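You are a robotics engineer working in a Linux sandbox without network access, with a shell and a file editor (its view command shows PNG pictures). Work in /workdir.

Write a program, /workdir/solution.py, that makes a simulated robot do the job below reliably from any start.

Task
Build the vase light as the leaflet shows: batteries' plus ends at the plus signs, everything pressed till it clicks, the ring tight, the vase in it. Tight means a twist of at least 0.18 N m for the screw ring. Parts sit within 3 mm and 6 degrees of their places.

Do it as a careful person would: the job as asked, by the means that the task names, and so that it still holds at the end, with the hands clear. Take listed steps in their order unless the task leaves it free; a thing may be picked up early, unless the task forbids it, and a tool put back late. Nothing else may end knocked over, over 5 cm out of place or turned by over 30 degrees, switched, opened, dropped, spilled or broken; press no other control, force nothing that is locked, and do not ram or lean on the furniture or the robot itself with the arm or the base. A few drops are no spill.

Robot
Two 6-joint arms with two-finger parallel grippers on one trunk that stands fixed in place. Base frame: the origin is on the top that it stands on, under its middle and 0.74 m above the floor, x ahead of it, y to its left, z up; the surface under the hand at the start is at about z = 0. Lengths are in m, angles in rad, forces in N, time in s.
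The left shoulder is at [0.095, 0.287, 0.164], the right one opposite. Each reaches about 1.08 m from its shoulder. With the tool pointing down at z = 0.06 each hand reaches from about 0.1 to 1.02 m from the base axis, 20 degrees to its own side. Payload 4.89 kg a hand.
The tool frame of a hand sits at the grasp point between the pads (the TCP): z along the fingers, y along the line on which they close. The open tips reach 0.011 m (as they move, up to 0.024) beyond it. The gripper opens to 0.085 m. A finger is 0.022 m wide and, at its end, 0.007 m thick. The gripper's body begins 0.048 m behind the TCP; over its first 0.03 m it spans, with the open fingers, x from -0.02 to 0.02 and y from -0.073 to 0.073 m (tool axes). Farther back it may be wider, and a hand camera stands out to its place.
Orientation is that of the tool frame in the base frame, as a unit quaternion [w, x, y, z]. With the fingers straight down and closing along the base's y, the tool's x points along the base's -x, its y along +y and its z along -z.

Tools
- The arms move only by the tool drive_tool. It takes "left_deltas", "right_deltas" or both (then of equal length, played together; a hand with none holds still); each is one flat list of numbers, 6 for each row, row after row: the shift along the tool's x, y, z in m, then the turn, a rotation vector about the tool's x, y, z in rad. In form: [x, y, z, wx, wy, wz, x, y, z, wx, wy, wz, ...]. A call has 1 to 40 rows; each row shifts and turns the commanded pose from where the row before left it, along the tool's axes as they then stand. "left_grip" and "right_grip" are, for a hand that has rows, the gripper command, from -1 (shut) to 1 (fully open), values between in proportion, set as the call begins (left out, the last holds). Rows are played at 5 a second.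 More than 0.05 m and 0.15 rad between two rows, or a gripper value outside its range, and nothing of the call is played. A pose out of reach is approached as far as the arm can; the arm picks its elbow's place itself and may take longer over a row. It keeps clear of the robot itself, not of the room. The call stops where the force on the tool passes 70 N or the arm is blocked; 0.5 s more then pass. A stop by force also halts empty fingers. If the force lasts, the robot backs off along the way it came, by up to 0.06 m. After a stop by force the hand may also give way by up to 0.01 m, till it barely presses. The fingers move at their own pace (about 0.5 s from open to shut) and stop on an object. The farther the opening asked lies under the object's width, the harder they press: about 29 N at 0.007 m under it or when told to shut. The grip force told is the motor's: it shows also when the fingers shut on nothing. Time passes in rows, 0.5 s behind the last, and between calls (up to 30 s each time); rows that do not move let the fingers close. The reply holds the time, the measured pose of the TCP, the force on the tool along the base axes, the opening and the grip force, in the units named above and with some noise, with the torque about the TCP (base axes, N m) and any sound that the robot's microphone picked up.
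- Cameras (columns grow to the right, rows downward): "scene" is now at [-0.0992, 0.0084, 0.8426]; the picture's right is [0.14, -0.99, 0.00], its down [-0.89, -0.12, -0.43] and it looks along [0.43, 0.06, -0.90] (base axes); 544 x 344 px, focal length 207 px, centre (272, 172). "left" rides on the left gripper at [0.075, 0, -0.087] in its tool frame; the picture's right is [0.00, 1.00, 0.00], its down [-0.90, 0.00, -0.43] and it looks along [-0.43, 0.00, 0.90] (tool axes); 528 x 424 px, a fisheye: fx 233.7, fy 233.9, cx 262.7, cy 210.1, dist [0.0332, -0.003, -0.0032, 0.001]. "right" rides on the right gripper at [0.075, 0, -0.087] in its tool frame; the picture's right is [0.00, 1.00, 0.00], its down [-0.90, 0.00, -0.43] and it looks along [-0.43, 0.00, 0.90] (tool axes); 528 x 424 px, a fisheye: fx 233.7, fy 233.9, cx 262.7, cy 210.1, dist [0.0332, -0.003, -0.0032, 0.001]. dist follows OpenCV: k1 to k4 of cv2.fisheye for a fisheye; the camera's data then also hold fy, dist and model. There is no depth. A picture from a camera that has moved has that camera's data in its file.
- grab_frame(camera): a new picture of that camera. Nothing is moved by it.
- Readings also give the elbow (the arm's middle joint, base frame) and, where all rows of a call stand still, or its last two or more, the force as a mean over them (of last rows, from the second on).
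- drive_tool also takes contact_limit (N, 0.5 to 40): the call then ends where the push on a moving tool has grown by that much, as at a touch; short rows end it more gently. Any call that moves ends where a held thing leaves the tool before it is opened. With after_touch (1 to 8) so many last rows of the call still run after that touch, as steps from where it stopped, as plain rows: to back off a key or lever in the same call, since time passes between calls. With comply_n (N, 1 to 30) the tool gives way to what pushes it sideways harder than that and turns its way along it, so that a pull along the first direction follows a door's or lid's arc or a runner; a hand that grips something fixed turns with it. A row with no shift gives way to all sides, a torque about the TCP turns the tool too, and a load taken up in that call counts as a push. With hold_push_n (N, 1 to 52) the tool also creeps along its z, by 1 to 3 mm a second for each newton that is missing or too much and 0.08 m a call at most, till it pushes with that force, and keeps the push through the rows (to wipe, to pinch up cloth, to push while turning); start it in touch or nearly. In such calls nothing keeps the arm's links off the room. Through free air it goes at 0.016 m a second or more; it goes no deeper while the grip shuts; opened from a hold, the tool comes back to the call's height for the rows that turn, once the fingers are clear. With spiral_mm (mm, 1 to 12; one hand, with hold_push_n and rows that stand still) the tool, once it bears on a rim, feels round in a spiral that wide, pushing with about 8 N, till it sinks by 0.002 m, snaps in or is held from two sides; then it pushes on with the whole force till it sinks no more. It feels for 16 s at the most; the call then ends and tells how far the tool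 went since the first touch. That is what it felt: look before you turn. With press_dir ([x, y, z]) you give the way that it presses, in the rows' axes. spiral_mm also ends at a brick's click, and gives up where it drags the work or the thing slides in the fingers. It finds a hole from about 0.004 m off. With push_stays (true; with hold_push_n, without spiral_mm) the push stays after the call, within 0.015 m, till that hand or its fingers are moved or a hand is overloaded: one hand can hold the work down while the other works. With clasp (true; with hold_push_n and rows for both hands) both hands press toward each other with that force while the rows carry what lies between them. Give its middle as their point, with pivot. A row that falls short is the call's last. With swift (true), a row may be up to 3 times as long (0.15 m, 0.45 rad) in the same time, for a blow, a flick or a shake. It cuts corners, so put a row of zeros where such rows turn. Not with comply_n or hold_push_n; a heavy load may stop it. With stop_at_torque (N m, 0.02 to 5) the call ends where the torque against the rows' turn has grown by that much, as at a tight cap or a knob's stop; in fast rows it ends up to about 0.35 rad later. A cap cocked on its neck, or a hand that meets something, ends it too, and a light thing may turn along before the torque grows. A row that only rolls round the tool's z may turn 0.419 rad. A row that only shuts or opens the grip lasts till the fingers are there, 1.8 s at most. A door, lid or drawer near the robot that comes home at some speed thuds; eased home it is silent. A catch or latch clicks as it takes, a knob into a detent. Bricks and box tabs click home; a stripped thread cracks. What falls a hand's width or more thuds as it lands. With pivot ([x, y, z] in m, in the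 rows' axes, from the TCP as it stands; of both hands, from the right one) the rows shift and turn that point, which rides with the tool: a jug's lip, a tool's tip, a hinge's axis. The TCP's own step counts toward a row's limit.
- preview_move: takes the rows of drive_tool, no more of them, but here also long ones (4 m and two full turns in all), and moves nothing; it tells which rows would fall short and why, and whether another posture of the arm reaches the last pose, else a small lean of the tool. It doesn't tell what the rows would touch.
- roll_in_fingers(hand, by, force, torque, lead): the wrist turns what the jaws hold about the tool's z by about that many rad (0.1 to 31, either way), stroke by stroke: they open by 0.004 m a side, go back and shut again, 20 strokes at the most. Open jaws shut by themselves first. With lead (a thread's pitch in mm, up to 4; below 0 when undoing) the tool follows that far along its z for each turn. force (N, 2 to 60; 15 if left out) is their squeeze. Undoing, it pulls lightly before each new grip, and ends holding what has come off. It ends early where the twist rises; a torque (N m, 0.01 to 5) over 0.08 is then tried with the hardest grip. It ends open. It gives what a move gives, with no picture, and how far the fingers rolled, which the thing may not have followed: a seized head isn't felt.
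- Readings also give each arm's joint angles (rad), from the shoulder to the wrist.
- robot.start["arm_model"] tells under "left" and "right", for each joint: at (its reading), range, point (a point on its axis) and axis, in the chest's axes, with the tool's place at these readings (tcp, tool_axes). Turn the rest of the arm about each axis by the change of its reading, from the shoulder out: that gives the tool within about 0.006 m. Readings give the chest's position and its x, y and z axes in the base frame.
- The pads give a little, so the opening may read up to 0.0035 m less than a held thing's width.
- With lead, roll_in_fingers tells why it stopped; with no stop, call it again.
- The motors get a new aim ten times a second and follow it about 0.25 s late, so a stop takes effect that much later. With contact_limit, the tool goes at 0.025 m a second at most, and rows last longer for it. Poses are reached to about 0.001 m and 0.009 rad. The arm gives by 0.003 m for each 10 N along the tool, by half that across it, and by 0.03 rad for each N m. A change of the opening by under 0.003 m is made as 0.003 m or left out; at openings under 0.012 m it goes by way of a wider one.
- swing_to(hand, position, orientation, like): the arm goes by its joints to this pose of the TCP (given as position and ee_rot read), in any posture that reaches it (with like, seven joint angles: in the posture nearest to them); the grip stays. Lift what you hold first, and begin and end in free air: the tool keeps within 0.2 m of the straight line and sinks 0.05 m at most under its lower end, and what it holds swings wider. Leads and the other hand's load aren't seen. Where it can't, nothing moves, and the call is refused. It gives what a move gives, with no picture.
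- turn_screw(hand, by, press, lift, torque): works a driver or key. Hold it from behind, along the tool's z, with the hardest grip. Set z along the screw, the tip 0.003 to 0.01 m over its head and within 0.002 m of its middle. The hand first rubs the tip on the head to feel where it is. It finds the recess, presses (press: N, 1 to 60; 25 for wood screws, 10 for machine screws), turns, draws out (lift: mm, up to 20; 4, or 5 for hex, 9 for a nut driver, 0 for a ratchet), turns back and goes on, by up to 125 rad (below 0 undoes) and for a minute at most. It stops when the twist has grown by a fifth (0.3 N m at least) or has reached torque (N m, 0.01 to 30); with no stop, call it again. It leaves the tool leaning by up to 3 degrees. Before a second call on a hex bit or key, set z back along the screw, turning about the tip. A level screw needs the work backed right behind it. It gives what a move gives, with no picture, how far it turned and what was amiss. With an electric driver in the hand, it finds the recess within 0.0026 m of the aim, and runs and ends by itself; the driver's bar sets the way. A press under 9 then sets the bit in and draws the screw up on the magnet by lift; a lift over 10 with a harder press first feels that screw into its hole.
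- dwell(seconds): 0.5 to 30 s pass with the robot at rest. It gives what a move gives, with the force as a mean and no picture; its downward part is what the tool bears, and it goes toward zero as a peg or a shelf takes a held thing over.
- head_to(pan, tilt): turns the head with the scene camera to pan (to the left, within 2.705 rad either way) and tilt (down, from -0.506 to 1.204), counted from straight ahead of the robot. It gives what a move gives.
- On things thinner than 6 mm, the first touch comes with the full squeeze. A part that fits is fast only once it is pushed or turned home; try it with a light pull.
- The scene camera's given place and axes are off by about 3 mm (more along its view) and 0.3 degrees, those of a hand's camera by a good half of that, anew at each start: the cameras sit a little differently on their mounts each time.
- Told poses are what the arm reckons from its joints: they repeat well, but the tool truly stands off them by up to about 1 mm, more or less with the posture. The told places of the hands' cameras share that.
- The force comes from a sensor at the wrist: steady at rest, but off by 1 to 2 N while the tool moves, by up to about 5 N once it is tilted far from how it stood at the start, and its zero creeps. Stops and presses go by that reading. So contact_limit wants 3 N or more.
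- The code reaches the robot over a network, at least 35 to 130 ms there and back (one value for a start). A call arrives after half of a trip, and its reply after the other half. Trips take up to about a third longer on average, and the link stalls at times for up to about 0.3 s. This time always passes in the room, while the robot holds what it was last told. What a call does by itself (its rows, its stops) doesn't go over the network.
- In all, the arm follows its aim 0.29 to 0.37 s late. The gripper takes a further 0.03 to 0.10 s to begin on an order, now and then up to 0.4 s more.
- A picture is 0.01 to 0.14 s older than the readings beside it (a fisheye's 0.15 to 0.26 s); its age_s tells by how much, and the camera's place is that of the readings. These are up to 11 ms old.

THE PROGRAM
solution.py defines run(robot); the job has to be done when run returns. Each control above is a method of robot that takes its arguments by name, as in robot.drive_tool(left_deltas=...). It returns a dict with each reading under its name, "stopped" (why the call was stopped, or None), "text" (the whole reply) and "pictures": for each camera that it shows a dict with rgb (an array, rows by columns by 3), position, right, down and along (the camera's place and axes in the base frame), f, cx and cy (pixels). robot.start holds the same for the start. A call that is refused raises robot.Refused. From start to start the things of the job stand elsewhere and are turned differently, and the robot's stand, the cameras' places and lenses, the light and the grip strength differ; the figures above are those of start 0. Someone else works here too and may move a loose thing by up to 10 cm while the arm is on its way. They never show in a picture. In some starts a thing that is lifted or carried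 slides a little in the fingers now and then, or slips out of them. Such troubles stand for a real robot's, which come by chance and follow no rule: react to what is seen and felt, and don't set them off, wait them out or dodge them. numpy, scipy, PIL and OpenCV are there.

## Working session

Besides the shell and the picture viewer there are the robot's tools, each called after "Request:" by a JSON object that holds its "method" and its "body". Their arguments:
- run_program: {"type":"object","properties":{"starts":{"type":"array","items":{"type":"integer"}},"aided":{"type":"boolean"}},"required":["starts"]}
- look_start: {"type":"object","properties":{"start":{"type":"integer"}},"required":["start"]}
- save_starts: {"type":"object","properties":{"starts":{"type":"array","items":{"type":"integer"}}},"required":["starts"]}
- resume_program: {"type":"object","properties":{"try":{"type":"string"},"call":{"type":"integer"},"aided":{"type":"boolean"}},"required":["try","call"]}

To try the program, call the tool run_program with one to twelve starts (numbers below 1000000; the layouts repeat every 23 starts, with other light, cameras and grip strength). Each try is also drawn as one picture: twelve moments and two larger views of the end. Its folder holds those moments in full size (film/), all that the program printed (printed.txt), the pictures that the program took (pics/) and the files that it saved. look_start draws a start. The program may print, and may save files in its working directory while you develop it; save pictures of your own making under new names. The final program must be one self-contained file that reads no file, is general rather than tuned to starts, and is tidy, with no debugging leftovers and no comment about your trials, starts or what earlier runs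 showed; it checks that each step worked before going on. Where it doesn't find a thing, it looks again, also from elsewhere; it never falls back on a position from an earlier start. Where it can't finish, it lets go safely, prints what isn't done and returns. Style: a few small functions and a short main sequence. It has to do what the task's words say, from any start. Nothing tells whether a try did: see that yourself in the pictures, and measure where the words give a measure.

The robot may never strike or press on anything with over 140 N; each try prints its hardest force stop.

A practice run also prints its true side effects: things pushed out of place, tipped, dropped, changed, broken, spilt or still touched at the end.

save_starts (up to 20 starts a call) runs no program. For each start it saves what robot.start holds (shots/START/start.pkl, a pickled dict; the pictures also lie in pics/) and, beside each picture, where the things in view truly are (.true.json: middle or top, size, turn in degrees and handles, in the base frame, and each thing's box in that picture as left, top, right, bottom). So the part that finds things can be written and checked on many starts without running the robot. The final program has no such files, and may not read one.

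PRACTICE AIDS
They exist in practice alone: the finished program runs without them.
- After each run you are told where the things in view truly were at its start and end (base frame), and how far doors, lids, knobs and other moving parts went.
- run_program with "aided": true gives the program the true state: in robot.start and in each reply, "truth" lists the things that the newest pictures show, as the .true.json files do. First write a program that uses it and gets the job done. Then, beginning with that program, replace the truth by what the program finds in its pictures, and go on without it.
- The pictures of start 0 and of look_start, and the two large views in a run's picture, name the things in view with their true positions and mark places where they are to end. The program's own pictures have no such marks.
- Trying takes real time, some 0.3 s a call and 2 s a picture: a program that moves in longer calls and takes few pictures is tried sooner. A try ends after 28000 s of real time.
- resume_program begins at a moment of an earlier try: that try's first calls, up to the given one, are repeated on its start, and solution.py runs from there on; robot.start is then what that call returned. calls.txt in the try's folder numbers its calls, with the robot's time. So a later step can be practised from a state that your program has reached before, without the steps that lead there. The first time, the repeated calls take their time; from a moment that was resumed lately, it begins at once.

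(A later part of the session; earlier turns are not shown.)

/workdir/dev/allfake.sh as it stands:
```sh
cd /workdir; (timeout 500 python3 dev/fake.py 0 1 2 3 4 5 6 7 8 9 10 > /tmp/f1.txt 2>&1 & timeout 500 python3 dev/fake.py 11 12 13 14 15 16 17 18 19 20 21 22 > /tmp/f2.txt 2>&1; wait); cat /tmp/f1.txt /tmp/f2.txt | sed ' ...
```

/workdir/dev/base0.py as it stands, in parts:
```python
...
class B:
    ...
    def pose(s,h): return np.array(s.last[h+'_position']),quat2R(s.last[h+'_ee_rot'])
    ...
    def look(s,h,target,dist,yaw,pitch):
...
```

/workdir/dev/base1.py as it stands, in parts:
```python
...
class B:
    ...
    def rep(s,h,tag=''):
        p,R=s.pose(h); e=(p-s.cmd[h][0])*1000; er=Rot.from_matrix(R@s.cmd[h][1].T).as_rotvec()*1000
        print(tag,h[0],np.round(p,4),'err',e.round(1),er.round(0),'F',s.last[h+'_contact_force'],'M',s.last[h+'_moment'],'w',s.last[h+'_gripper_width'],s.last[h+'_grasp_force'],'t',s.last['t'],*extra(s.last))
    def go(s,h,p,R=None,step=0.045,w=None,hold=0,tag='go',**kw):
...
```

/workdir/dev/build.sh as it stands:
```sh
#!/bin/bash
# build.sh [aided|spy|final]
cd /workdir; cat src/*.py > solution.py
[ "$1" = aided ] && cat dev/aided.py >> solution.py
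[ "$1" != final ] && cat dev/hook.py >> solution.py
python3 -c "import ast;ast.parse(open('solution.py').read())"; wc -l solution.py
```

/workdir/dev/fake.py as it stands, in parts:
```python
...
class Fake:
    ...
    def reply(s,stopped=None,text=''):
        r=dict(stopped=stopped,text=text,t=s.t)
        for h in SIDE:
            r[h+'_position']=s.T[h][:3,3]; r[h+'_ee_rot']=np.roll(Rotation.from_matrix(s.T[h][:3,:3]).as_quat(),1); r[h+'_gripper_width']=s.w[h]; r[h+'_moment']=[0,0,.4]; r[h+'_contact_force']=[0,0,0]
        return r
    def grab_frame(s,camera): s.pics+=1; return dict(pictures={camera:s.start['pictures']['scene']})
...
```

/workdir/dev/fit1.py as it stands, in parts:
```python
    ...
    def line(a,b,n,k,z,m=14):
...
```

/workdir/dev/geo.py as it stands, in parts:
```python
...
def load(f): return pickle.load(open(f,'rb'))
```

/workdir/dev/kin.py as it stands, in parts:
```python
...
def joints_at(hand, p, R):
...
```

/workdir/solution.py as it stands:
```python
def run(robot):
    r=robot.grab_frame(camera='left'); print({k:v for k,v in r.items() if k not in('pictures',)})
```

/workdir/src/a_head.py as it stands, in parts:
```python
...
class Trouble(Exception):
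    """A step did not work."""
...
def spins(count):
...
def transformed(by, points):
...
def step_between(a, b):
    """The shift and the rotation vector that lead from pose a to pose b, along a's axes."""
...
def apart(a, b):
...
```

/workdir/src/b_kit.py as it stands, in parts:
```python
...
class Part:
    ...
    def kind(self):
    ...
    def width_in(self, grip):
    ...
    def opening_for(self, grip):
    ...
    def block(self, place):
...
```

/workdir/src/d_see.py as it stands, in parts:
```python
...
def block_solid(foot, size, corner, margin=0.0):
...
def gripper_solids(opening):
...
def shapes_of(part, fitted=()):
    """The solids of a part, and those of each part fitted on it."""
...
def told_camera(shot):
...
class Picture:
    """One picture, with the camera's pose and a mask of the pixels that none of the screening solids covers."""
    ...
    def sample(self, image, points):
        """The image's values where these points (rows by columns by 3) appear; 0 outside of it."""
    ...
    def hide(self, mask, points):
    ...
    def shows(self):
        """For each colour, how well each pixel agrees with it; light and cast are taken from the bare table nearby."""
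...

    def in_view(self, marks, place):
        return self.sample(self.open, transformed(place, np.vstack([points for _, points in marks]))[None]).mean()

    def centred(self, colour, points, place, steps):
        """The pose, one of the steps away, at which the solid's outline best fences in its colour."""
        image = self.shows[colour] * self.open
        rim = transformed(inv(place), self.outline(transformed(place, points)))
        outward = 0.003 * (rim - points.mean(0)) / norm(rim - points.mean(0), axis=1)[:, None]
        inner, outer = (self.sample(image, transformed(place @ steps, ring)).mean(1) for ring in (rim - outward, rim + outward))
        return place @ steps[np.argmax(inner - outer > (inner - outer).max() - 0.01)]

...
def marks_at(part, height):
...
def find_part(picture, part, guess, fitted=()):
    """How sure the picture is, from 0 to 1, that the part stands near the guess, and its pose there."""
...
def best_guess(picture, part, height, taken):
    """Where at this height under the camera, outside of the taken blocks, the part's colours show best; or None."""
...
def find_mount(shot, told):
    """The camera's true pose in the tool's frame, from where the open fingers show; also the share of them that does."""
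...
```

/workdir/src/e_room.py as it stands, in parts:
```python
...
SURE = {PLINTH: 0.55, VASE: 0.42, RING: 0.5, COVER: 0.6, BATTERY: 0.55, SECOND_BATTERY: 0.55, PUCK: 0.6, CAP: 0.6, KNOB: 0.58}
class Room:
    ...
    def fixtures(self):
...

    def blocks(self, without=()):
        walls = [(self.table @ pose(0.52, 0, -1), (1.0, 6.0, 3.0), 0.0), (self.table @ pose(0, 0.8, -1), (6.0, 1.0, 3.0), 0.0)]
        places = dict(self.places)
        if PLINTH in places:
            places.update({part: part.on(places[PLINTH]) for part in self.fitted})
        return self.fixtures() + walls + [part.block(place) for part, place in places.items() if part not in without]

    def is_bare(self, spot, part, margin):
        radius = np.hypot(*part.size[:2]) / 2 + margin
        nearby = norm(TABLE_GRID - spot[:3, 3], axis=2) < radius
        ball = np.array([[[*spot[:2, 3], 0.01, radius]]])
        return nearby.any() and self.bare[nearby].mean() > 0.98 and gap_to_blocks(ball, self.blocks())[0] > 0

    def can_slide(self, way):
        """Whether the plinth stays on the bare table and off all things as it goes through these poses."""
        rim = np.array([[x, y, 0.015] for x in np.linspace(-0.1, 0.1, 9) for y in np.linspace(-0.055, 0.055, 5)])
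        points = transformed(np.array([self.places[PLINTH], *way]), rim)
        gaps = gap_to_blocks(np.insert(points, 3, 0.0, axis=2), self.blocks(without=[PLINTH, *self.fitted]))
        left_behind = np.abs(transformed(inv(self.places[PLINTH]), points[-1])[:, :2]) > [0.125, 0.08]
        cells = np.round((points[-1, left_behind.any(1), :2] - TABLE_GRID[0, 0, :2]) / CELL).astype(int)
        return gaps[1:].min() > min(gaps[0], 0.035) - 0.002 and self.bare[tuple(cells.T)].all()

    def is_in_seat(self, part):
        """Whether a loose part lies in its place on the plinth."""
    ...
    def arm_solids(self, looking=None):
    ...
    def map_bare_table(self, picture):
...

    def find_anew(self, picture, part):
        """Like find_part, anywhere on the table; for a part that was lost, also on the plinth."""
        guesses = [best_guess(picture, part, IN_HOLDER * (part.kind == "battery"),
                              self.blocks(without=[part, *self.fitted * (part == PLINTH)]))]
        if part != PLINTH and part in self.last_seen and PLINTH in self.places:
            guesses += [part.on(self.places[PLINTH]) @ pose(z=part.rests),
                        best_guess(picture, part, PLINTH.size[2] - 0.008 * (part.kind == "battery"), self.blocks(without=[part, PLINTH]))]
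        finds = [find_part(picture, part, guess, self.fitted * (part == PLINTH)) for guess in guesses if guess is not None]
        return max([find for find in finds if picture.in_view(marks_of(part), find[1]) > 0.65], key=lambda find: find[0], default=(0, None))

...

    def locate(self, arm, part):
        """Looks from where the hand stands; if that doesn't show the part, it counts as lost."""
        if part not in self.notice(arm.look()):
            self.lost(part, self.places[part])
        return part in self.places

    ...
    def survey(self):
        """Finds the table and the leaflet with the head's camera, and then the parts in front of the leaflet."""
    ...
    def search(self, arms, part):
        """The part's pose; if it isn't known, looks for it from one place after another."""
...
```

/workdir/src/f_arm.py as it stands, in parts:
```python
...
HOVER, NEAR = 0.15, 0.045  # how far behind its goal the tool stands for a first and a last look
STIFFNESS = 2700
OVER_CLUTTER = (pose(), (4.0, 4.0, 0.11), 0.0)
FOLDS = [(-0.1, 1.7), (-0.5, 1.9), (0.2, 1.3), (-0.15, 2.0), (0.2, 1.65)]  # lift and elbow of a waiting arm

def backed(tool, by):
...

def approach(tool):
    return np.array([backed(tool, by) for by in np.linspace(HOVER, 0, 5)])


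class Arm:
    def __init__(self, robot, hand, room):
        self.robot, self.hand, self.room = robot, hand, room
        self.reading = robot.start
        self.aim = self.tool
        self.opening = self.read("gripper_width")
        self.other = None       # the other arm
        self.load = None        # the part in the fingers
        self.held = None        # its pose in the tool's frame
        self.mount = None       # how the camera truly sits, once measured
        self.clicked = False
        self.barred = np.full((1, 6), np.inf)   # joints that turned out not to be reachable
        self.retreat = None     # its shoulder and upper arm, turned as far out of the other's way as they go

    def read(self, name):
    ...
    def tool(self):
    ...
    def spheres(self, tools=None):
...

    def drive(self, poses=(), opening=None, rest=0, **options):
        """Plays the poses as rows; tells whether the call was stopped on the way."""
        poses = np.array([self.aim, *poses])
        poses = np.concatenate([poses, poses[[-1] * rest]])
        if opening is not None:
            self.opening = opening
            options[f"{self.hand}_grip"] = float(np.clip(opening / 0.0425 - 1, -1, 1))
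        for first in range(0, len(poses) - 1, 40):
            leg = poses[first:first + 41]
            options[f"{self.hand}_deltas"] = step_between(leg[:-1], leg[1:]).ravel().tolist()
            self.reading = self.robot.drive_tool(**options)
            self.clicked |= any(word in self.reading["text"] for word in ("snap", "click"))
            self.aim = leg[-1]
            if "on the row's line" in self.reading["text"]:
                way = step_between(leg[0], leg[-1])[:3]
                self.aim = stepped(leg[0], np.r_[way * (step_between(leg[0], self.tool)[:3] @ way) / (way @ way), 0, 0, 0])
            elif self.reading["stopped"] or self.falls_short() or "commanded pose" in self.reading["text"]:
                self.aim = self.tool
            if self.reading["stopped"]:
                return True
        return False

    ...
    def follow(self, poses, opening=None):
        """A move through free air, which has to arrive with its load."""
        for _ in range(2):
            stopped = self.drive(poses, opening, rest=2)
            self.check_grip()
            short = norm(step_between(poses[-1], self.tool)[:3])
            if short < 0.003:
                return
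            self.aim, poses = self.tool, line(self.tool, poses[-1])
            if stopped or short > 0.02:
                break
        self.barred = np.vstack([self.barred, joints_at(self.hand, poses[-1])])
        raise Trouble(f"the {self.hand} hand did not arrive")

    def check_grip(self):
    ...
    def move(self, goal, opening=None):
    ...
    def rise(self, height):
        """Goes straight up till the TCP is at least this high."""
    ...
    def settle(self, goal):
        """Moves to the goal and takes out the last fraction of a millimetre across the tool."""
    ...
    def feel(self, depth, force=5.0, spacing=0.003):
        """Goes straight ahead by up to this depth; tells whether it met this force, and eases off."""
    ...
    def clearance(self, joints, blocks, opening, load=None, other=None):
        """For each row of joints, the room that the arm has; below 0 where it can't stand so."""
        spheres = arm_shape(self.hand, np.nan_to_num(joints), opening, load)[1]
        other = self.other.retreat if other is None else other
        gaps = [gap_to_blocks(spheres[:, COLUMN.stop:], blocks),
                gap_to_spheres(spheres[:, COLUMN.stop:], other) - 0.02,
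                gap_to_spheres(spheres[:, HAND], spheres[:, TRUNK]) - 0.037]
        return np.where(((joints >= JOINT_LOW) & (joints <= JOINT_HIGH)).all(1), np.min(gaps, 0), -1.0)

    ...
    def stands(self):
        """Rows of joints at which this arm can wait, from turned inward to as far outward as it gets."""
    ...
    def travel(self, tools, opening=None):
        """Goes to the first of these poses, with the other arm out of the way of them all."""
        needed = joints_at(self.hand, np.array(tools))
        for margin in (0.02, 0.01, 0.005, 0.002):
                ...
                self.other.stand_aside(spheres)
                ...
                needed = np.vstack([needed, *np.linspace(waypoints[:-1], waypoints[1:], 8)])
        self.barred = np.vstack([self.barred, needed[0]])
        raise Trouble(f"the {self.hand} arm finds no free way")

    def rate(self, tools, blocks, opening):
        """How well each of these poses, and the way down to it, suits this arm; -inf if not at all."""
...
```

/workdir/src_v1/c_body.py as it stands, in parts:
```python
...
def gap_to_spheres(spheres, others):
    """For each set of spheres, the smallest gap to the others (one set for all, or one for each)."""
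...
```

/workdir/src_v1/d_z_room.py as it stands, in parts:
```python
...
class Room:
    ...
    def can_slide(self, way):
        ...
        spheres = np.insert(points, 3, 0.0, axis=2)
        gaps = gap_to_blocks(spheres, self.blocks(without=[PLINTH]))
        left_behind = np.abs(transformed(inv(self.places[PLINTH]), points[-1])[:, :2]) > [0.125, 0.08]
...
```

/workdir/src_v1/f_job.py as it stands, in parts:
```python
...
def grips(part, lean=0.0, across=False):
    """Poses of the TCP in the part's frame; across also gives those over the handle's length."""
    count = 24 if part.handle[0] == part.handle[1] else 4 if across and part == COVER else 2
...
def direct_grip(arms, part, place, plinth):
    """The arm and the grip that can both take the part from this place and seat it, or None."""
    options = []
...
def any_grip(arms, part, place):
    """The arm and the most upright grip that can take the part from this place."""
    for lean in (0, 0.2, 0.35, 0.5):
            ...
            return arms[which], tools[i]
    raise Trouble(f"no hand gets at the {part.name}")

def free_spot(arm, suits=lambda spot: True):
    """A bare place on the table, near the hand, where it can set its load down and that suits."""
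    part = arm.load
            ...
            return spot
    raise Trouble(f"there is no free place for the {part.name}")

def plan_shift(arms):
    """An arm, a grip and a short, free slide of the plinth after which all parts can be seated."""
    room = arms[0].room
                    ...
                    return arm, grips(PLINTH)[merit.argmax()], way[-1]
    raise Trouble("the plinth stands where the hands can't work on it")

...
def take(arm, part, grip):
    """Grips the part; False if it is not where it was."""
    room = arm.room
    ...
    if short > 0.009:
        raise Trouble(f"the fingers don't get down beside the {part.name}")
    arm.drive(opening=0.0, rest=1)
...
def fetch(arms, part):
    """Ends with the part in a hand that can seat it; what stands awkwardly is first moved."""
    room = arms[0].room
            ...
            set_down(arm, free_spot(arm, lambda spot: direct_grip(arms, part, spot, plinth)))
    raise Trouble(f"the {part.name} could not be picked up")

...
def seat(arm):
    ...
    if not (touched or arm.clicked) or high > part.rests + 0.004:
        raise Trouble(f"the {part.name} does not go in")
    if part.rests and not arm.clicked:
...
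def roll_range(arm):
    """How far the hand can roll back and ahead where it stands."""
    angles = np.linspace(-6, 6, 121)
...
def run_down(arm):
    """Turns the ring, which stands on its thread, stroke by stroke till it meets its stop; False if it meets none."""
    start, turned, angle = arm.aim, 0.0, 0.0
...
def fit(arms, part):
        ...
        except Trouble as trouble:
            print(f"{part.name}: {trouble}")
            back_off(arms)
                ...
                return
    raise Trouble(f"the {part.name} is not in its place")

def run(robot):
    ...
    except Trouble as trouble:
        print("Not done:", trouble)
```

```bash
cd /workdir; python3 - <<'EOF'
s=open('src/e_room.py').read()
a=s.index('    def blocks('); b=s.index('    def is_bare')
s=s[:a]+'''    def blocks(self, without=()):
        """All that the arms have to keep clear of; leaving out the plinth also leaves out what is fitted on it."""
        walls = [(self.table @ pose(0.52, 0, -1), (1.0, 6.0, 3.0), 0.0), (self.table @ pose(0, 0.8, -1), (6.0, 1.0, 3.0), 0.0)]
        places = {part: place for part, place in self.places.items() if part not in without}
        if PLINTH in places:
            places.update({part: part.on(places[PLINTH]) for part in self.fitted})
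        return self.fixtures() + walls + [part.block(place) for part, place in places.items()]

'''+s[b:]
s=s.replace("self.blocks(without=[PLINTH, *self.fitted])","self.blocks(without=[PLINTH])")
a=s.index('    def find_anew('); b=s.index('    def locate')
s=s[:a]+'''    def find(self, picture, part, guess):
        return find_part(picture, part, guess, self.fitted if part == PLINTH else ())

    def find_anew(self, picture, part):
        """Like find, but anywhere on the table; for a part that was lost, also on the plinth."""
        guesses = [best_guess(picture, part, IN_HOLDER * (part.kind == "battery"), self.blocks(without=[part]))]
        if part != PLINTH and part in self.last_seen and PLINTH in self.places:
            plinth = self.places[PLINTH]
            taken = [other.block(other.on(plinth)) for other in self.fitted if other != COVER]
            guesses += [part.on(plinth) @ pose(z=part.rests), best_guess(picture, part, 0.022 if part.kind == "battery" else 0.03, taken)]
        finds = [self.find(picture, part, guess) for guess in guesses if guess is not None]
        return max([find for find in finds if picture.in_view(part, find[1]) > 0.6], key=lambda find: find[0], default=(0, None))

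    def notice(self, picture):
        """Takes the places of the loose parts from a picture; gives those that it shows."""
        loose = [part for part in SURE if part not in self.fitted + [arm.load for arm in self.arms]]
        finds = {part: self.find(picture, part, self.places[part]) for part in loose
                 if part in self.places and picture.in_view(part, self.places[part]) > 0.3}
        seen = [part for part, (sure, _) in finds.items() if sure > SURE[part]]
        self.places.update({part: finds[part][1] for part in seen})
        for part in loose:
            if part not in seen and (part in finds or part not in self.places):
                sure, place = self.find_anew(picture, part)
                doubted = part in finds and picture.in_view(part, self.places[part]) > 0.6
                if part in finds and (sure < finds[part][0] or not doubted and sure < SURE[part]):
                    sure, place = finds[part]
                if sure > SURE[part] * (0.6 if part in finds and apart(place, self.places[part]) < 0.12 else 1):
                    self.places[part] = place
                    seen.append(part)
        self.map_bare_table(picture)
        return seen

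'''+s[b:]
s=s.replace('''                doubted = part in finds and picture.in_view(part, self.places[part]) > 0.6
                if part in finds and (sure < finds[part][0] or not doubted and sure < SURE[part]):
''','''                if part in finds and sure <= finds[part][0]:
''')
open('src/e_room.py','w').write(s)

s=open('src/d_see.py').read()
a=s.index('    def in_view('); b=s.index('    def centred')
s=s[:a]+'''    def in_view(self, part, place):
        """The share of the part's marks that are open to view, if the camera looks down on it."""
        marks = transformed(place, np.vstack([points for _, points in marks_at(part, place[2, 3])]))
        return self.sample(self.open, marks[None]).mean() * (apart(place, self.camera) < self.camera[2, 3])

'''+s[b:]
open('src/d_see.py','w').write(s)

s=open('src/f_arm.py').read()
s=s.replace('''STIFFNESS = 2700
''','''STIFFNESS = 2700
OPEN = 0.085
''')
s=s.replace('''def approach(tool):
    return np.array([backed(tool, by) for by in np.linspace(HOVER, 0, 5)])
''','''def approach(tools):
    """For each pose, five poses on the way down to it."""
    return tools[..., None, :, :] @ np.array([pose(z=-by) for by in np.linspace(HOVER, 0, 5)])
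''')
s=s.replace('''        self.mount = None       # how the camera truly sits, once measured
''','''        shot = robot.start["pictures"][hand]
        self.told_mount = inv(self.tool) @ told_camera(shot)
        self.mount, self.mount_support = find_mount(shot, self.told_mount)
''')
s=s.replace('''    def drive(self''','''    def look(self):
        """A picture of the hand's camera, from which it also learns how the camera sits or how far the load has slid."""
        shot = self.robot.grab_frame(camera=self.hand)["pictures"][self.hand]
        if self.opening == OPEN:
            self.mount, self.mount_support = max(find_mount(shot, self.told_mount), (self.mount, self.mount_support), key=lambda find: find[1])
        screens = self.room.arm_solids(self) + [block_solid(*block) for block in self.room.fixtures()]
        screens += [transformed(self.tool, points) for points in gripper_solids(self.read("gripper_width"))]
        picture = Picture(shot, self.tool @ self.mount, screens)
        if self.load:
            shapes = [[transformed(self.held, points) for points in shapes_of(self.load)[0]]]
            fits = [picture.fit(shapes, self.tool @ pose(z=z), [0.0005, 0, 0.004, 0, 0, 0]) for z in (0, 0.005)]
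            slid, support = max(fits, key=lambda fit: fit[1])
            slide = step_between(self.tool, slid)[2]
            if support > 0.6 and slide > 0.002:
                self.held = pose(z=slide) @ self.held
            picture.hide(picture.open, block_solid(*self.load.block(self.tool @ self.held), margin=0.005))
        return picture

    def drive(self''')
s=s.replace('''                gap_to_spheres(spheres[:, COLUMN.stop:], other) - 0.02,
''','''                gap_to_spheres(spheres[:, COLUMN.stop:HAND.start], other) - 0.02,
                gap_to_spheres(spheres[:, HAND], other) - 0.037,
''')
a=s.index('    def rate(')
s=s[:a]+'''    def rate(self, ways, blocks, opening, load=None):
        """How well each of these series of poses suits this arm; -inf if not at all."""
        joints = joints_at(self.hand, ways.reshape(-1, 4, 4))
        room = self.clearance(joints, blocks, opening, load)
        room[cdist(np.nan_to_num(joints), self.barred).min(1) < 0.15] = -1
        room = room.reshape(len(ways), -1).min(1)
        joints = np.nan_to_num(joints.reshape(len(ways), -1, 6)[:, 0])
        way = norm((joints - joints_at(self.hand, self.aim)) * JOINT_COST, axis=1)
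        stretch = np.maximum(1.0 - joints[:, 2], 0)
        return np.where(room > 0.002, np.minimum(room, 0.03) / 0.01 - way - 2 * stretch, -np.inf)
'''
s=s.replace('''        self.barred = np.vstack([self.barred, joints_at(self.hand, poses[-1])])
        raise Trouble(f"the {self.hand} hand did not arrive")
''','''        self.bar(poses[-1])
        raise Trouble(f"the {self.hand} hand did not arrive")

    def bar(self, tool):
        self.barred = np.vstack([self.barred, joints_at(self.hand, tool)])
''')
s=s.replace("        self.barred = np.vstack([self.barred, needed[0]])\n","        self.bar(tools[0])\n")
open('src/f_arm.py','w').write(s)
EOF
cat > src/g_job.py <<'EOF'


# ---------------------------------------------------------------------------- choosing grips and places

def best_of(merit):
    """The index of the best merit, or of one nearly as good, so that a second try differs from the first."""
    return np.unravel_index(np.argmax(merit + RANDOM.uniform(0, 0.5, merit.shape)), merit.shape)


def grips(part, lean=0.0, across=False):
    """Poses of the TCP in the part's frame; across also gives those over the handle's length."""
    count = 24 if part.handle[0] == part.handle[1] else 4 if across and part == COVER else 2
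    return pose(*part.grip_at) @ spins(count) @ pose(z=-0.016, pitch=lean) @ pose(z=0.016) @ TOOL_DOWN


def rate_picks(arm, part, place, tools):
    blocks = arm.room.blocks(without=[part, PLINTH] if place[2, 3] > ON_PLINTH else [part])
    return arm.rate(approach(place @ tools), blocks, max(part.opening_for(tool) for tool in tools))


def rate_seats(arm, part, plinth, tools):
    beside = [other.block(other.on(plinth)) for other in STEPS[STEPS.index(COVER):STEPS.index(part)] if other.seat[:2] != part.seat[:2]]
    merit = arm.rate(approach(part.on(plinth) @ tools), arm.room.blocks(without=[PLINTH, part]) + beside, part.width_in(tools[0]) + 0.012)
    return np.min([np.roll(merit, k) for k in range(6)], 0) if part == RING and len(tools) > 1 else merit  # room to turn it


def can_seat(arms, part, plinth):
    return any(np.isfinite(rate_seats(arm, part, plinth, grips(part))).any() for arm in arms)


def direct_grip(arms, part, place, plinth):
    """The arm and the grip that can both take the part from this place and seat it, or None."""
    seats = np.array([rate_seats(arm, part, plinth, grips(part)) for arm in arms])
    merit = np.array([rate_picks(arm, part, place, grips(part)) for arm in arms])
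    merit += seats if part.kind == "battery" else seats.max(1, keepdims=True)
    which, grip = best_of(merit)
    return (arms[which], grips(part)[grip]) if np.isfinite(merit).any() else None


def any_grip(arms, part, place):
    """The arm and the most upright grip that can take the part from this place."""
    for lean in (0, 0.2, 0.35, 0.5):
        tools = np.concatenate([grips(part, lean, across=True), grips(part, -lean, across=True)])
        merit = np.array([rate_picks(arm, part, place, tools) for arm in arms])
        if np.isfinite(merit).any():
            which, grip = best_of(merit)
            return arms[which], tools[grip]
    raise Trouble(f"no hand gets at the {part.name}")


def free_spot(arm, suits=lambda spot: True):
    """A bare place on the table, near the hand, where it can set its load down and that suits."""
    part = arm.load
    spots = [pose(*(arm.aim[:2, 3] + RANDOM.normal(0, 0.25, 2)), 0, RANDOM.uniform(-np.pi, np.pi)) for _ in range(2000)]
    for spot in sorted(spots, key=lambda spot: apart(spot, arm.aim)):
        if arm.room.is_bare(spot, part, 0.04) and rate_picks(arm, part, spot, inv(arm.held)[None])[0] > -2 and suits(spot):
            return spot
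    raise Trouble(f"there is no free place for the {part.name}")


def plan_shift(arms):
    """An arm, a grip and a short, free slide of the plinth after which all parts can be seated."""
    room = arms[0].room
    start = room.places[PLINTH]
    batteries = [part for part, place in room.places.items() if part.kind == "battery"
                 and any(np.isfinite(rate_picks(arm, part, place, grips(part))).any() for arm in arms)]

    def suits(plinth):
        return (all(direct_grip(arms, part, room.places[part], plinth) for part in batteries)
                and all(can_seat(arms, part, plinth) for part in STEPS if part not in room.fitted))

    slides = RANDOM.normal(0, [0.08, 0.08, 0.7], (1500, 3))
    for x, y, yaw in sorted(slides, key=lambda slide: norm(slide * [1, 1, 0.06])):
        way = line(start, start @ pose(x, y, yaw=yaw))
        if room.can_slide(way) and suits(way[-1]) and suits(start @ pose(0.7 * x, 0.7 * y, yaw=0.7 * yaw)):
            merit = np.array([np.min([rate_picks(arm, PLINTH, place, grips(PLINTH)) for place in (start, *way)], 0) for arm in arms])
            if np.isfinite(merit).any():
                which, grip = best_of(merit)
                return arms[which], grips(PLINTH)[grip], way[-1]
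    raise Trouble("the plinth stands where the hands can't work on it")


# ---------------------------------------------------------------------------- taking and putting down

def home_in(arm, thing, goal, merit, opening=None):
    """Comes down to just short of goal(), looking at the thing twice; False if it is gone, or merit() rules the goal out."""
    planned = goal()
    arm.travel(approach(planned), opening)
    for height in (HOVER, NEAR):
        if height == NEAR:
            arm.move(backed(goal(), NEAR))
        if not (arm.room.locate(arm, thing) and norm(step_between(planned, goal()) * [1, 1, 1, 0.1, 0.1, 0.1]) < 0.025
                and (height == NEAR or np.isfinite(merit()).any())):
            arm.rise(planned[2, 3] + HOVER)
            return False
    return True


def take(arm, part, grip):
    """Grips the part; False if it is not where it was."""
    places = arm.room.places
    if not home_in(arm, part, lambda: places[part] @ grip, lambda: rate_picks(arm, part, places[part], grip[None]), part.opening_for(grip)):
        return False
    goal = places[part] @ grip
    arm.settle(backed(goal, 0.03))
    arm.feel(0.03, spacing=0.004)
    if step_between(arm.tool, goal)[2] > 0.009:
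        arm.bar(goal)
        raise Trouble(f"the fingers don't get down beside the {part.name}")
    arm.drive(opening=0.0, rest=1)
    arm.opening, arm.load, arm.held = part.width_in(grip), part, inv(goal) @ places.pop(part)
    arm.check_grip()
    return True


def release(arm, rise):
    part = arm.load
    arm.room.places[part] = arm.tool @ arm.held
    arm.load = None
    arm.drive(opening=arm.opening + (0.006 if part.kind == "battery" else 0.012), rest=1)
    arm.move(backed(arm.aim, rise))


def set_down(arm, spot):
    goal = spot @ inv(arm.held)
    arm.travel(approach(goal))
    arm.move(pose(z=0.025) @ goal)
    arm.drive(line(arm.aim, pose(z=-0.01) @ goal, 0.002), contact_limit=4)
    arm.check_grip()
    arm.held = inv(arm.tool) @ spot
    release(arm, HOVER)


def shift_plinth(arms):
    arm, grip, goal = plan_shift(arms)
    if take(arm, PLINTH, grip):
        arm.drive(line(arm.aim, goal @ inv(arm.held), 0.012), rest=2)
        release(arm, HOVER)
        arm.room.locate(arm, PLINTH)


def fetch(arms, part):
    """Ends with the part in a hand that can seat it; what stands awkwardly is first moved."""
    room = arms[0].room
    for _ in range(8):
        place, plinth = room.search(arms, part), room.search(arms, PLINTH)
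        plan = place[2, 3] < ON_PLINTH and direct_grip(arms, part, place, plinth)
        arm, grip = plan or any_grip(arms, part, place)
        if not plan and (part.kind == "battery" and grip[2, 2] < -0.99 and place[2, 3] == IN_HOLDER or not can_seat(arms, part, plinth)):
            shift_plinth(arms)
        elif take(arm, part, grip):
            arm.move(backed(arm.aim, HOVER))
            if plan:
                return arm
            set_down(arm, free_spot(arm, lambda spot: direct_grip(arms, part, spot, plinth)))
    raise Trouble(f"the {part.name} could not be picked up")


# ---------------------------------------------------------------------------- screwing the ring on

def roll_range(arm):
    """How far the hand can roll back and ahead where it stands."""
    angles = np.linspace(-6, 6, 121)
    joints = joints_at(arm.hand, arm.aim) - np.outer(angles, np.eye(6)[5])
    room = arm.clearance(joints, arm.room.blocks(without=[PLINTH]), arm.opening + 0.012, other=arm.other.spheres()[0])
    blocked = angles[room < min(0.001, room[60] - 0.002)]
    return blocked[blocked < 0].max(initial=-6) + 0.1, blocked[blocked > 0].min(initial=6) - 0.1


def run_down(arm):
    """Turns the ring, which stands on its thread, stroke by stroke till it meets its stop; False if it meets none."""
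    start, turned, angle = arm.aim, 0.0, 0.0
    first, last = roll_range(arm)

    def turn_to(goal, pace, press, **options):
        stroke = np.linspace(angle, goal, int(abs(goal - angle) / pace) + 2)[1:]
        sunk = np.minimum(turned + np.maximum(stroke - angle, 0), THREAD_ANGLE) * THREAD_PITCH / (2 * np.pi)
        stopped = arm.drive([start @ pose(z=z + press, yaw=a) for a, z in zip(stroke, sunk)], **options)
        return joints_at(arm.hand, start)[5] - joints_at(arm.hand, arm.aim)[5], stopped

    for _ in range(40):
        if angle > last - 0.3:
            arm.drive(opening=RING.handle[0] + 0.012, rest=1)
            angle, _ = turn_to(first, 0.4, 0)
            arm.drive(opening=0.0, rest=1)
            arm.opening = RING.handle[0]
            arm.check_grip()
        quick = THREAD_ANGLE - 1.3 - turned
        goal, pace = (min(last, angle + quick), 0.3) if quick > 0.3 else (last, 0.08)
        now, stopped = turn_to(goal, pace, 0.0015, stop_at_torque=0.12)
        turned, angle = turned + now - angle, now
        print("ring", round(turned, 2), round(angle, 2), arm.read("moment"), arm.read("contact_force"))  # DEBUG
        if stopped and (last - angle > 0.3 or turned > THREAD_ANGLE + 4):
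            return True
        if turned > THREAD_ANGLE + 6:
            break
    return False


def tighten(arm):
    """Twists the ring in small steps, bearing down on it so that the plinth stays; tells whether it is tight."""
    arm.drive([backed(arm.aim, -0.005)], rest=2)
    for _ in range(7):
        arm.drive([arm.aim @ pose(yaw=0.04)], rest=2)
        print("tighten", arm.read("moment"), arm.read("contact_force"))  # DEBUG
        if arm.read("moment")[2] > 0.32:
            break
    twist = arm.read("moment")[2]
    arm.drive([backed(arm.aim, 0.005)])
    return twist > 0.25


# ---------------------------------------------------------------------------- fitting

def over_seat(arm, part, tools, opening=None):
    """Comes to just over the part's seat, with one of the poses tools() in the part's frame; gives the pose at home."""
    room = arm.room
    for _ in range(4):
        plinth = room.search([arm], PLINTH)
        merit = rate_seats(arm, part, plinth, tools())
        if np.isinf(merit).all():
            break
        if part == RING:    # rolled back, for a long first stroke
            merit += 3 * np.nan_to_num(joints_at(arm.hand, part.on(plinth) @ tools())[:, 5])
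        best, = best_of(merit)

        def home():
            return part.on(room.places[PLINTH]) @ tools()[best]

        if home_in(arm, PLINTH, home, lambda: rate_seats(arm, part, room.places[PLINTH], tools())[best], opening):
            return home()
    raise Trouble(f"the {arm.hand} hand can't get over the place of the {part.name}")


def seat(arm):
    """Puts the load in its place and presses it in; tells whether it is home."""
    room, part = arm.room, arm.load
    turns = spins(24 if part.is_round else 2 if part == COVER else 1)
    home = over_seat(arm, part, lambda: turns @ inv(arm.held))
    arm.settle(backed(home, 0.022))
    arm.clicked = False
    touched = arm.feel(0.028, 5, 0.002)
    print(part.name, "touch", (step_between(arm.tool, home)[:3] * 1000).round(1), touched)  # DEBUG
    if touched and not arm.clicked and (part.clicks or step_between(arm.tool, home)[2] > part.rests + 0.002):
        arm.feel(step_between(arm.tool, home)[2] + 0.012, 22 if part.clicks else 12, 0.0012)
        print(part.name, "pressed", (step_between(arm.tool, home)[:3] * 1000).round(1), arm.clicked)  # DEBUG
    arm.check_grip()
    high = step_between(arm.tool, home)[2]
    if not (arm.clicked or touched and -0.005 < high < part.rests + 0.004):
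        raise Trouble(f"the {part.name} does not go in")
    if part.clicks and not arm.clicked and not (room.locate(arm, PLINTH) and apart(part.on(room.places[PLINTH]), home @ arm.held) < 0.004):
        raise Trouble(f"the {part.name} is not over its place")
    return finish(arm, arm.clicked or not part.clicks)


def finish(arm, is_home):
    """Lets go of a part that is in its place, after screwing it tight if it is the ring."""
    part = arm.load
    if part == RING:
        is_home = any(run_down(arm) and tighten(arm) for _ in range(2))
    release(arm, HOVER)
    return is_home


def press_home(arms, part):
    """Presses a part that lies in its place with the shut fingertips; tells whether it is home."""
    tips = pose(z=part.size[2] + FINGERTIPS - part.grip_at[2]) @ grips(part)
    arm = max(arms, key=lambda arm: rate_seats(arm, part, arm.room.places[PLINTH], tips).max())
    home = over_seat(arm, part, lambda: tips, 0.0)
    arm.settle(backed(home, part.rests + 0.008))
    arm.clicked = False
    touched = arm.feel(part.rests + 0.023, 30, 0.0012)
    high = step_between(arm.tool, home)[2]
    print(part.name, "fingertips: ", round(high * 1000, 1), arm.clicked)  # DEBUG
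    arm.move(backed(home, HOVER))
    return arm.clicked or touched and abs(high) < 0.002


def fit_once(arms, part):
    """One try at a part, from wherever it is; tells whether it is home."""
    room = arms[0].room
    for arm in arms:
        if arm.load:
            return seat(arm)
    room.search(arms, PLINTH)
    place = room.search(arms, part)
    if not room.is_in_seat(part):
        return seat(fetch(arms, part))
    if part == RING:
        arm, grip = direct_grip(arms, part, place, room.places[PLINTH]) or any_grip(arms, part, place)
        return take(arm, part, grip) and finish(arm, False)
    return not part.clicks or press_home(arms, part)


def back_off(arms):
    for arm in arms:
        if arm.aim[2, 3] < 0.13 and not arm.load and arm.read("grasp_force") > 5 and arm.read("gripper_width") > 0.003:
            arm.drive(opening=min(arm.read("gripper_width") + 0.008, OPEN), rest=1)
        arm.rise(0.2)


def put_back(arms):
    for arm in arms:
        if arm.load and arm.load != PLINTH:
            set_down(arm, free_spot(arm))


def fit(arms, part):
    room = arms[0].room
    for attempt in range(8):
        try:
            back_off(arms)
            if attempt % 2 == 0:
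                put_back(arms)
            if fit_once(arms, part):
                room.places.pop(part, None)
                room.fitted.append(part)
                return
        except Trouble as trouble:
            print(f"{part.name}: {trouble}")
    raise Trouble(f"the {part.name} is not in its place")


def run(robot):
    room = Room(robot)
    room.arms = arms = [Arm(robot, hand, room) for hand in SIDE]
    arms[0].other, arms[1].other = arms[1], arms[0]
    try:
        for arm in arms:
            arm.move(pose(z=0.1) @ arm.aim)
        room.survey()
        for part in STEPS:
            fit(arms, part)
    except Trouble as trouble:
        print("Not done:", trouble)
EOF
cat > dev/hook.py <<'EOF'

# ---- practice only: a log of all calls and the pictures with their truth
import pickle as _pk, sys as _sys, time as _time
_LOG=open('log.txt','w',buffering=1); _print=print
def print(*a):
    _print(*a,file=_LOG); s=' '.join(map(str,a))
    if (': ' in s and not s.startswith(('#',' '))) or s.startswith(('slid','NO CL','cpu','not seen')): _print(s[:120])
def _true(t):
    k=t['name'].split()[-1]; yaw=np.radians(t['yaw'])+(np.pi/2 if k=='battery' else 0)
    return pose(*t['centre'][:2],t['centre'][2]-0.007 if k=='battery' else max(0,t['foot_top_z'][0]),yaw)
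_notice0=Room.notice
def _notice(self,picture):
    before=dict(self.places); seen=_notice0(self,picture); out=[]
    for p in seen:
        ts=[_true(t) for t in self.robot.truth if t['name'].split()[-1]==p.kind]; P=self.places[p]; s=p.kind[:3]
        if p not in before: s+='+NEW'+str(P[:3,3].round(3))
        elif apart(P,before[p])>.012: s+='+MOVED'+str(P[:3,3].round(3))
        if ts:
            e=step_between(min(ts,key=lambda t:apart(t,P)),P); s+='(%.1f %.1f%s)'%(e[0]*1000,e[1]*1000,'' if p.is_round else ' %.1fd'%np.degrees(e[5]))+('!WRONG' if norm(e[:2])>.012 else '')
        out.append(s)
    print('      seen',*out); return seen
Room.notice=_notice
_look0=Arm.look
def _look(self):
    h=self.held; p=_look0(self)
    if self.load and h is not self.held: print('      slid by',round((self.held[2,3]-h[2,3])*1000,1))
    return p
Arm.look=_look
class _Spy:
    def __init__(s,r): s._r=r; s.start=r.start; s.Refused=r.Refused; s.truth=r.start.get('truth') or []; s.n=0; s.last={k:v for k,v in r.start.items() if k!='pictures'}; s.seen={}
    def __getattr__(s,name):
        def call(**kw):
            f=_sys._getframe(1); who=[]; room=None; part=None
            while f and len(who)<12:
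                who.append(f.f_code.co_name); o=f.f_locals.get('self')
                if isinstance(o,Room): room=o
                if isinstance(o,Arm): room=o.room
                if part is None and isinstance(f.f_locals.get('part'),Part): part=f.f_locals['part'].name
                f=f.f_back
            who=[w for w in who if w not in('drive','follow','run_route','look','_look','locate','_core_run','run','fit','fit_once','<module>','_run_code','_run_module_as_main')][:3]
            r=getattr(s._r,name)(**kw); s.n+=1
            if name=='grab_frame':
                s.truth=r.get('truth') or []; c=kw['camera']
                _pk.dump(dict(pic=r['pictures'][c],truth=s.truth,pose=s.last,who=who,part=part,camera=c,n=s.n,
                    arms={a.hand:dict(aim=a.aim,opening=a.opening,load=a.load and a.load.name,held=a.held,mount=a.mount) for a in room.arms},table=room.table,leaflet=room.leaflet,
                    places={p.name:v for p,v in room.places.items()},last_seen={p.name:v for p,v in room.last_seen.items()},fitted=[p.name for p in room.fitted]),open(f'p{s.n:03d}.pkl','wb'))
                print(f'#{s.n} pic {c} {part} {who}')
                for t in s.truth:
                    k=t['name']; cur=(t['centre'],t['yaw'],t['tilt'])
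                    if k!='battery' and k in s.seen and k.split()[-1] in [p.kind for p in STEPS+[PLINTH]] and norm(np.subtract(cur[0],s.seen[k][0]))>0.0025 and not any(a.load and a.load.kind==k.split()[-1] for a in room.arms): print('      moved',k,s.seen[k],'->',cur)
                    s.seen[k]=cur
                    for a in room.arms:
                        if a.load and a.load.kind==k.split()[-1] and norm(np.subtract(t['centre'],a.tool[:3,3]))<0.08:
                            print('      in hand',k,(transformed(inv(a.tool),np.array([t['centre']]))[0]*1000).round(1),'tilt',t['tilt'],'size',t['size'],t['foot_top_z'])
            else:
                s.last={k:v for k,v in r.items() if k!='pictures'}; h='left' if 'left_deltas' in kw else 'right'
                ex=[l for l in r['text'].split('\n') if not l.startswith(('t:','left_','right_','chest','head','left joints','right joints'))]
                print(f"#{s.n} t{r['t']:.0f} {h[0]} {'<'.join(who)} n{len(kw.get(h+'_deltas',[]))//6}",r[h+'_position'],'F',r[h+'_contact_force'],'w',r[h+'_gripper_width'],r[h+'_grasp_force'],*[e[:150] for e in ex])
            return r
        return call
_core_run=run
def run(robot):
    t=_time.process_time(); _core_run(_Spy(robot)); print('cpu',round(_time.process_time()-t,1))
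EOF
cat > dev/aided.py <<'EOF'

# ---- offline only: the eyes are fed with the truth
def true_pose(t):
    k=t['name'].split()[-1]; yaw=np.radians(t['yaw'])+(np.pi/2 if k=='battery' else 0)
    P=pose(*t['centre'][:2],t['centre'][2]-0.007 if k=='battery' else max(0,t['foot_top_z'][0]),yaw)
    if k=='battery' and abs(P[2,3]-IN_HOLDER)<.001: P[2,3]=IN_HOLDER
    return P
def _notice(self,picture):
    seen=[]
    for t in self.robot.truth:
        P=true_pose(t); k=t['name'].split()[-1]
        if 'holder' in t['name'] or t['name'].startswith(('corner','dome')): continue
        parts=[p for p in STEPS+[PLINTH] if p.kind==k and p not in self.fitted and p not in seen and not any(a.load==p for a in self.arms)]
        if k=='battery':
            if P[2,3]>0.0105: continue
            parts.sort(key=lambda p: apart(self.places[p],P) if p in self.places else 0.03)
        if parts and P[2,3]<0.02: self.places[parts[0]]=P; seen.append(parts[0])
    return seen
Room.notice=_notice; Arm.look=lambda self: self.robot.grab_frame(camera=self.hand)
EOF
sed -i "s/r\[h+'_moment'\]=/r[h+'_grasp_force']=0; r[h+'_moment']=/" dev/fake.py; export OMP_NUM_THREADS=1 OPENBLAS_NUM_THREADS=1; time bash dev/allfake.sh
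```

```text
0 cpu 2 t 247  l:bat l:cov l:puc l:cap l:rin r:kno r:vas []
1 cpu 3 t 262  l:bat l:cov l:puc l:cap l:rin/0.2 l:rin l:kno r:vas []
2 cpu 11 t 285  r:bat r:cov r:puc l:cap/0.5 l:cap l:rin l:kno l:vas []
3 cpu 2 t 265  l:bat l:cov/0.2 l:cov l:puc l:cap l:rin l:kno l:vas []
4 cpu 4 t 265  r:bat l:cov/0.5 r:cov r:puc r:cap r:rin r:kno r:vas []
5 cpu 4 t 298  r:pli (0.01,25) l:bat l:cov/0.2 l:cov r:puc r:cap r:rin r:kno/0.2 l:kno r:vas []
6 cpu 35 t 343  r:pli (0.07,35) l:bat l:cov/0.4 l:cov r:puc r:cap/0.3 r:cap r:rin l:kno r:kno r:vas []
7 cpu 11 t 260  r:pli (0.07,34) l:bat l:cov r:puc r:cap r:rin l:kno r:vas []
8 cpu 6 t 264  r:bat r:cov l:puc l:cap l:rin r:kno r:vas []
9 cpu 6 t 320  l:bat l:cov r:puc l:puc l:cap r:rin l:rin l:kno l:vas []
10 cpu 16 t 343  l:bat l:cov l:puc r:cap/0.2 r:cap r:rin/0.2 r:rin l:kno/0.2 l:kno l:vas []
11 cpu 4 t 306  r:bat r:cov/0.4 l:cov l:puc l:cap l:rin/0.2 l:rin l:kno l:vas []
12 cpu 2 t 316  l:bat/0.2 l:bat l:cov l:puc l:cap/0.2 l:cap r:rin l:kno r:vas []
13 cpu 2 t 238  l:bat l:cov r:puc r:cap r:rin l:kno r:vas []
14 cpu 3 t 249  l:bat r:cov r:puc r:cap r:rin l:kno l:vas []
15 cpu 2 t 256  l:bat l:cov r:puc l:cap r:rin l:kno l:vas []
16 cpu 2 t 261  l:bat l:cov l:puc l:cap/0.2 l:cap r:rin r:kno r:vas []
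17 cpu 25 t 281  l:bat l:pli (0.01,4) l:bat l:cov r:puc r:cap r:rin l:kno r:kno r:vas []
18 cpu 13 t 288  r:pli (0.05,6) l:bat l:cov r:puc r:cap r:rin l:kno r:kno r:vas []
19 cpu 6 t 278  l:bat r:cov r:puc r:cap l:rin r:kno r:vas []
20 cpu 2 t 283  r:pli (0.01,10) l:bat l:cov l:puc l:cap r:rin/0.2 r:rin l:kno l:vas []
21 cpu 28 t 343  l:pli (0.01,-1) l:bat l:cov r:puc l:puc l:cap r:rin/0.2 l:rin l:kno l:vas []
22 cpu 4 t 240  l:bat r:cov r:puc r:cap l:rin l:kno l:vas []
real	1m39.594s
user	3m3.310s
sys	0m0.789s
```

```bash
cd /workdir; bash dev/build.sh spy
```

```text
1321 solution.py
```

Request:
{"method": "run_program", "body": {"starts": [230,232,234], "aided": true}}

```text
start 230: the program ran to its end; ended at 347 s after 194 calls; force stops 0; side effects: none; picture: runs/021_start230/film.png
truly, at the start (base frame, m): walnut plinth middle [0.187, 0.051, 0.021], turned 93.0 degrees; diffuser cap middle [0.28, -0.123, 0.008], turned -128.0 degrees; orange bud vase middle [0.368, -0.207, 0.058], turned -107.0 degrees; battery middle [0.446, 0.343, 0.015], turned -104.0 degrees; battery middle [0.436, 0.301, 0.015], turned -104.0 degrees; battery cover middle [0.319, 0.299, 0.01], turned 30.0 degrees; lamp puck middle [0.416, -0.083, 0.012], turned 98.0 degrees; screw ring middle [0.186, -0.12, 0.016], turned -94.0 degrees; dimmer knob middle [0.123, 0.259, 0.009], turned -167.0 degrees; leaflet middle [0.608, -0.11, 0.133], turned -94.0 degrees; cell holder middle [0.441, 0.323, 0.006], turned -104.0 degrees
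truly, at the end (base frame, m): walnut plinth middle [0.184, 0.053, 0.021], turned 91.0 degrees; diffuser cap middle [0.172, 0.115, 0.049], turned -173.0 degrees; orange bud vase middle [0.171, 0.115, 0.118], turned -61.0 degrees; battery cover middle [0.173, 0.001, 0.037], turned 91.0 degrees; screw ring middle [0.172, 0.115, 0.052], turned 77.0 degrees; dimmer knob middle [0.22, 0.065, 0.039], turned -121.0 degrees
cpu 10.7

start 232: the program ran to its end; ended at 1107 s after 705 calls; force stops 0; side effects: none; picture: runs/021_start232/film.png
truly, at the start (base frame, m): walnut plinth middle [0.179, -0.071, 0.021], turned -161.0 degrees; diffuser cap middle [0.162, -0.364, 0.008], turned 15.0 degrees; orange bud vase middle [0.355, -0.116, 0.058], turned -180.0 degrees; battery middle [0.214, 0.216, 0.015], turned -82.0 degrees; battery middle [0.22, 0.172, 0.015], turned -82.0 degrees; battery cover middle [0.326, 0.136, 0.01], turned 167.0 degrees; lamp puck middle [0.33, -0.3, 0.012], turned -126.0 degrees; screw ring middle [0.314, -0.369, 0.016], turned -177.0 degrees; leaflet middle [0.559, -0.285, 0.133], turned -78.0 degrees; cell holder middle [0.217, 0.195, 0.006], turned -82.0 degrees
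truly, at the end (base frame, m): walnut plinth middle [0.179, -0.07, 0.021], turned -161.0 degrees; diffuser cap middle [0.162, -0.364, 0.008], turned 15.0 degrees; orange bud vase middle [0.355, -0.116, 0.058], turned -180.0 degrees; battery cover middle [0.232, -0.064, 0.037], turned 19.0 degrees; lamp puck middle [0.124, -0.102, 0.041], turned -47.0 degrees; screw ring middle [0.314, -0.369, 0.016], turned -177.0 degrees; corner post middle [0.285, -0.565, 0.054], turned -90.0 degrees; dome nut middle [0.208, -0.56, 0.009], turned -90.0 degrees; corner post middle [0.285, -0.615, 0.054], turned -90.0 degrees; dome nut middle [0.208, -0.615, 0.009], turned -90.0 degrees; post holder middle [0.285, -0.64, 0.012], turned -90.0 degrees; corner post middle [0.285, -0.665, 0.054], turned -90.0 degrees; dome nut middle [0.208, -0.67, 0.009], turned -90.0 degrees; leaflet middle [0.559, -0.285, 0.133], turned -78.0 degrees; corner post middle [0.285, -0.715, 0.054], turned -90.0 degrees; dome nut middle [0.208, -0.725, 0.009], turned -90.0 degrees
battery cover: the right hand can't get over the place of the battery cover
battery cover: the right hand can't get over the place of the battery cover
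battery cover: the right hand can't get over the place of the battery cover
battery cover: the right hand can't get over the place of the battery cover
diffuser cap: the diffuser cap could not be picked up
diffuser cap: the diffuser cap could not be picked up
diffuser cap: the diffuser cap could not be picked up
diffuser cap: the diffuser cap could not be picked up
diffuser cap: the diffuser cap could not be picked up
diffuser cap: the diffuser cap could not be picked up
diffuser cap: the diffuser cap could not be picked up
diffuser cap: the diffuser cap could not be picked up
Not done: the diffuser cap is not in its place
cpu 90.3

start 234: the program ran to its end; ended at 727 s after 500 calls; force stops 0; side effects: vl ring is still touched; picture: runs/021_start234/film.png
truly, at the start (base frame, m): walnut plinth middle [0.248, -0.095, 0.021], turned -21.0 degrees; diffuser cap middle [0.414, -0.172, 0.008], turned 26.0 degrees; orange bud vase middle [0.393, -0.352, 0.058], turned 9.0 degrees; battery middle [0.217, 0.249, 0.015], turned -97.0 degrees; battery middle [0.212, 0.205, 0.015], turned -97.0 degrees; lamp puck middle [0.211, 0.053, 0.012], turned -147.0 degrees; screw ring middle [0.05, -0.129, 0.016], turned -169.0 degrees; dimmer knob middle [0.325, 0.402, 0.009], turned -62.0 degrees; leaflet middle [0.634, -0.122, 0.133], turned -99.0 degrees
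truly, at the end (base frame, m): walnut plinth middle [0.247, -0.095, 0.021], turned -22.0 degrees; diffuser cap middle [0.31, -0.106, 0.05], turned 35.0 degrees; orange bud vase middle [0.393, -0.352, 0.058], turned 9.0 degrees; battery cover middle [0.203, -0.064, 0.037], turned 159.0 degrees; lamp puck middle [0.309, -0.106, 0.041], turned -169.0 degrees; screw ring middle [0.309, -0.107, 0.201], turned 54.0 degrees; dimmer knob middle [0.325, 0.402, 0.009], turned -62.0 degrees; leaflet middle [0.634, -0.122, 0.133], turned -99.0 degrees; cell holder middle [0.215, 0.228, 0.006], turned -97.0 degrees
battery cover: the right hand can't get over the place of the battery cover
battery cover: the right hand can't get over the place of the battery cover
battery cover: the right hand can't get over the place of the battery cover
battery cover: the right hand can't get over the place of the battery cover
screw ring: the right hand can't get over the place of the screw ring
screw ring: the right hand can't get over the place of the screw ring
screw ring: the right hand can't get over the place of the screw ring
screw ring: the right hand can't get over the place of the screw ring
screw ring: the right hand can't get over the place of the screw ring
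screw ring: the right hand can't get over the place of the screw ring
screw ring: the right hand can't get over the place of the screw ring
screw ring: the right hand can't get over the place of the screw ring
Not done: the screw ring is not in its place
cpu 53.7
```

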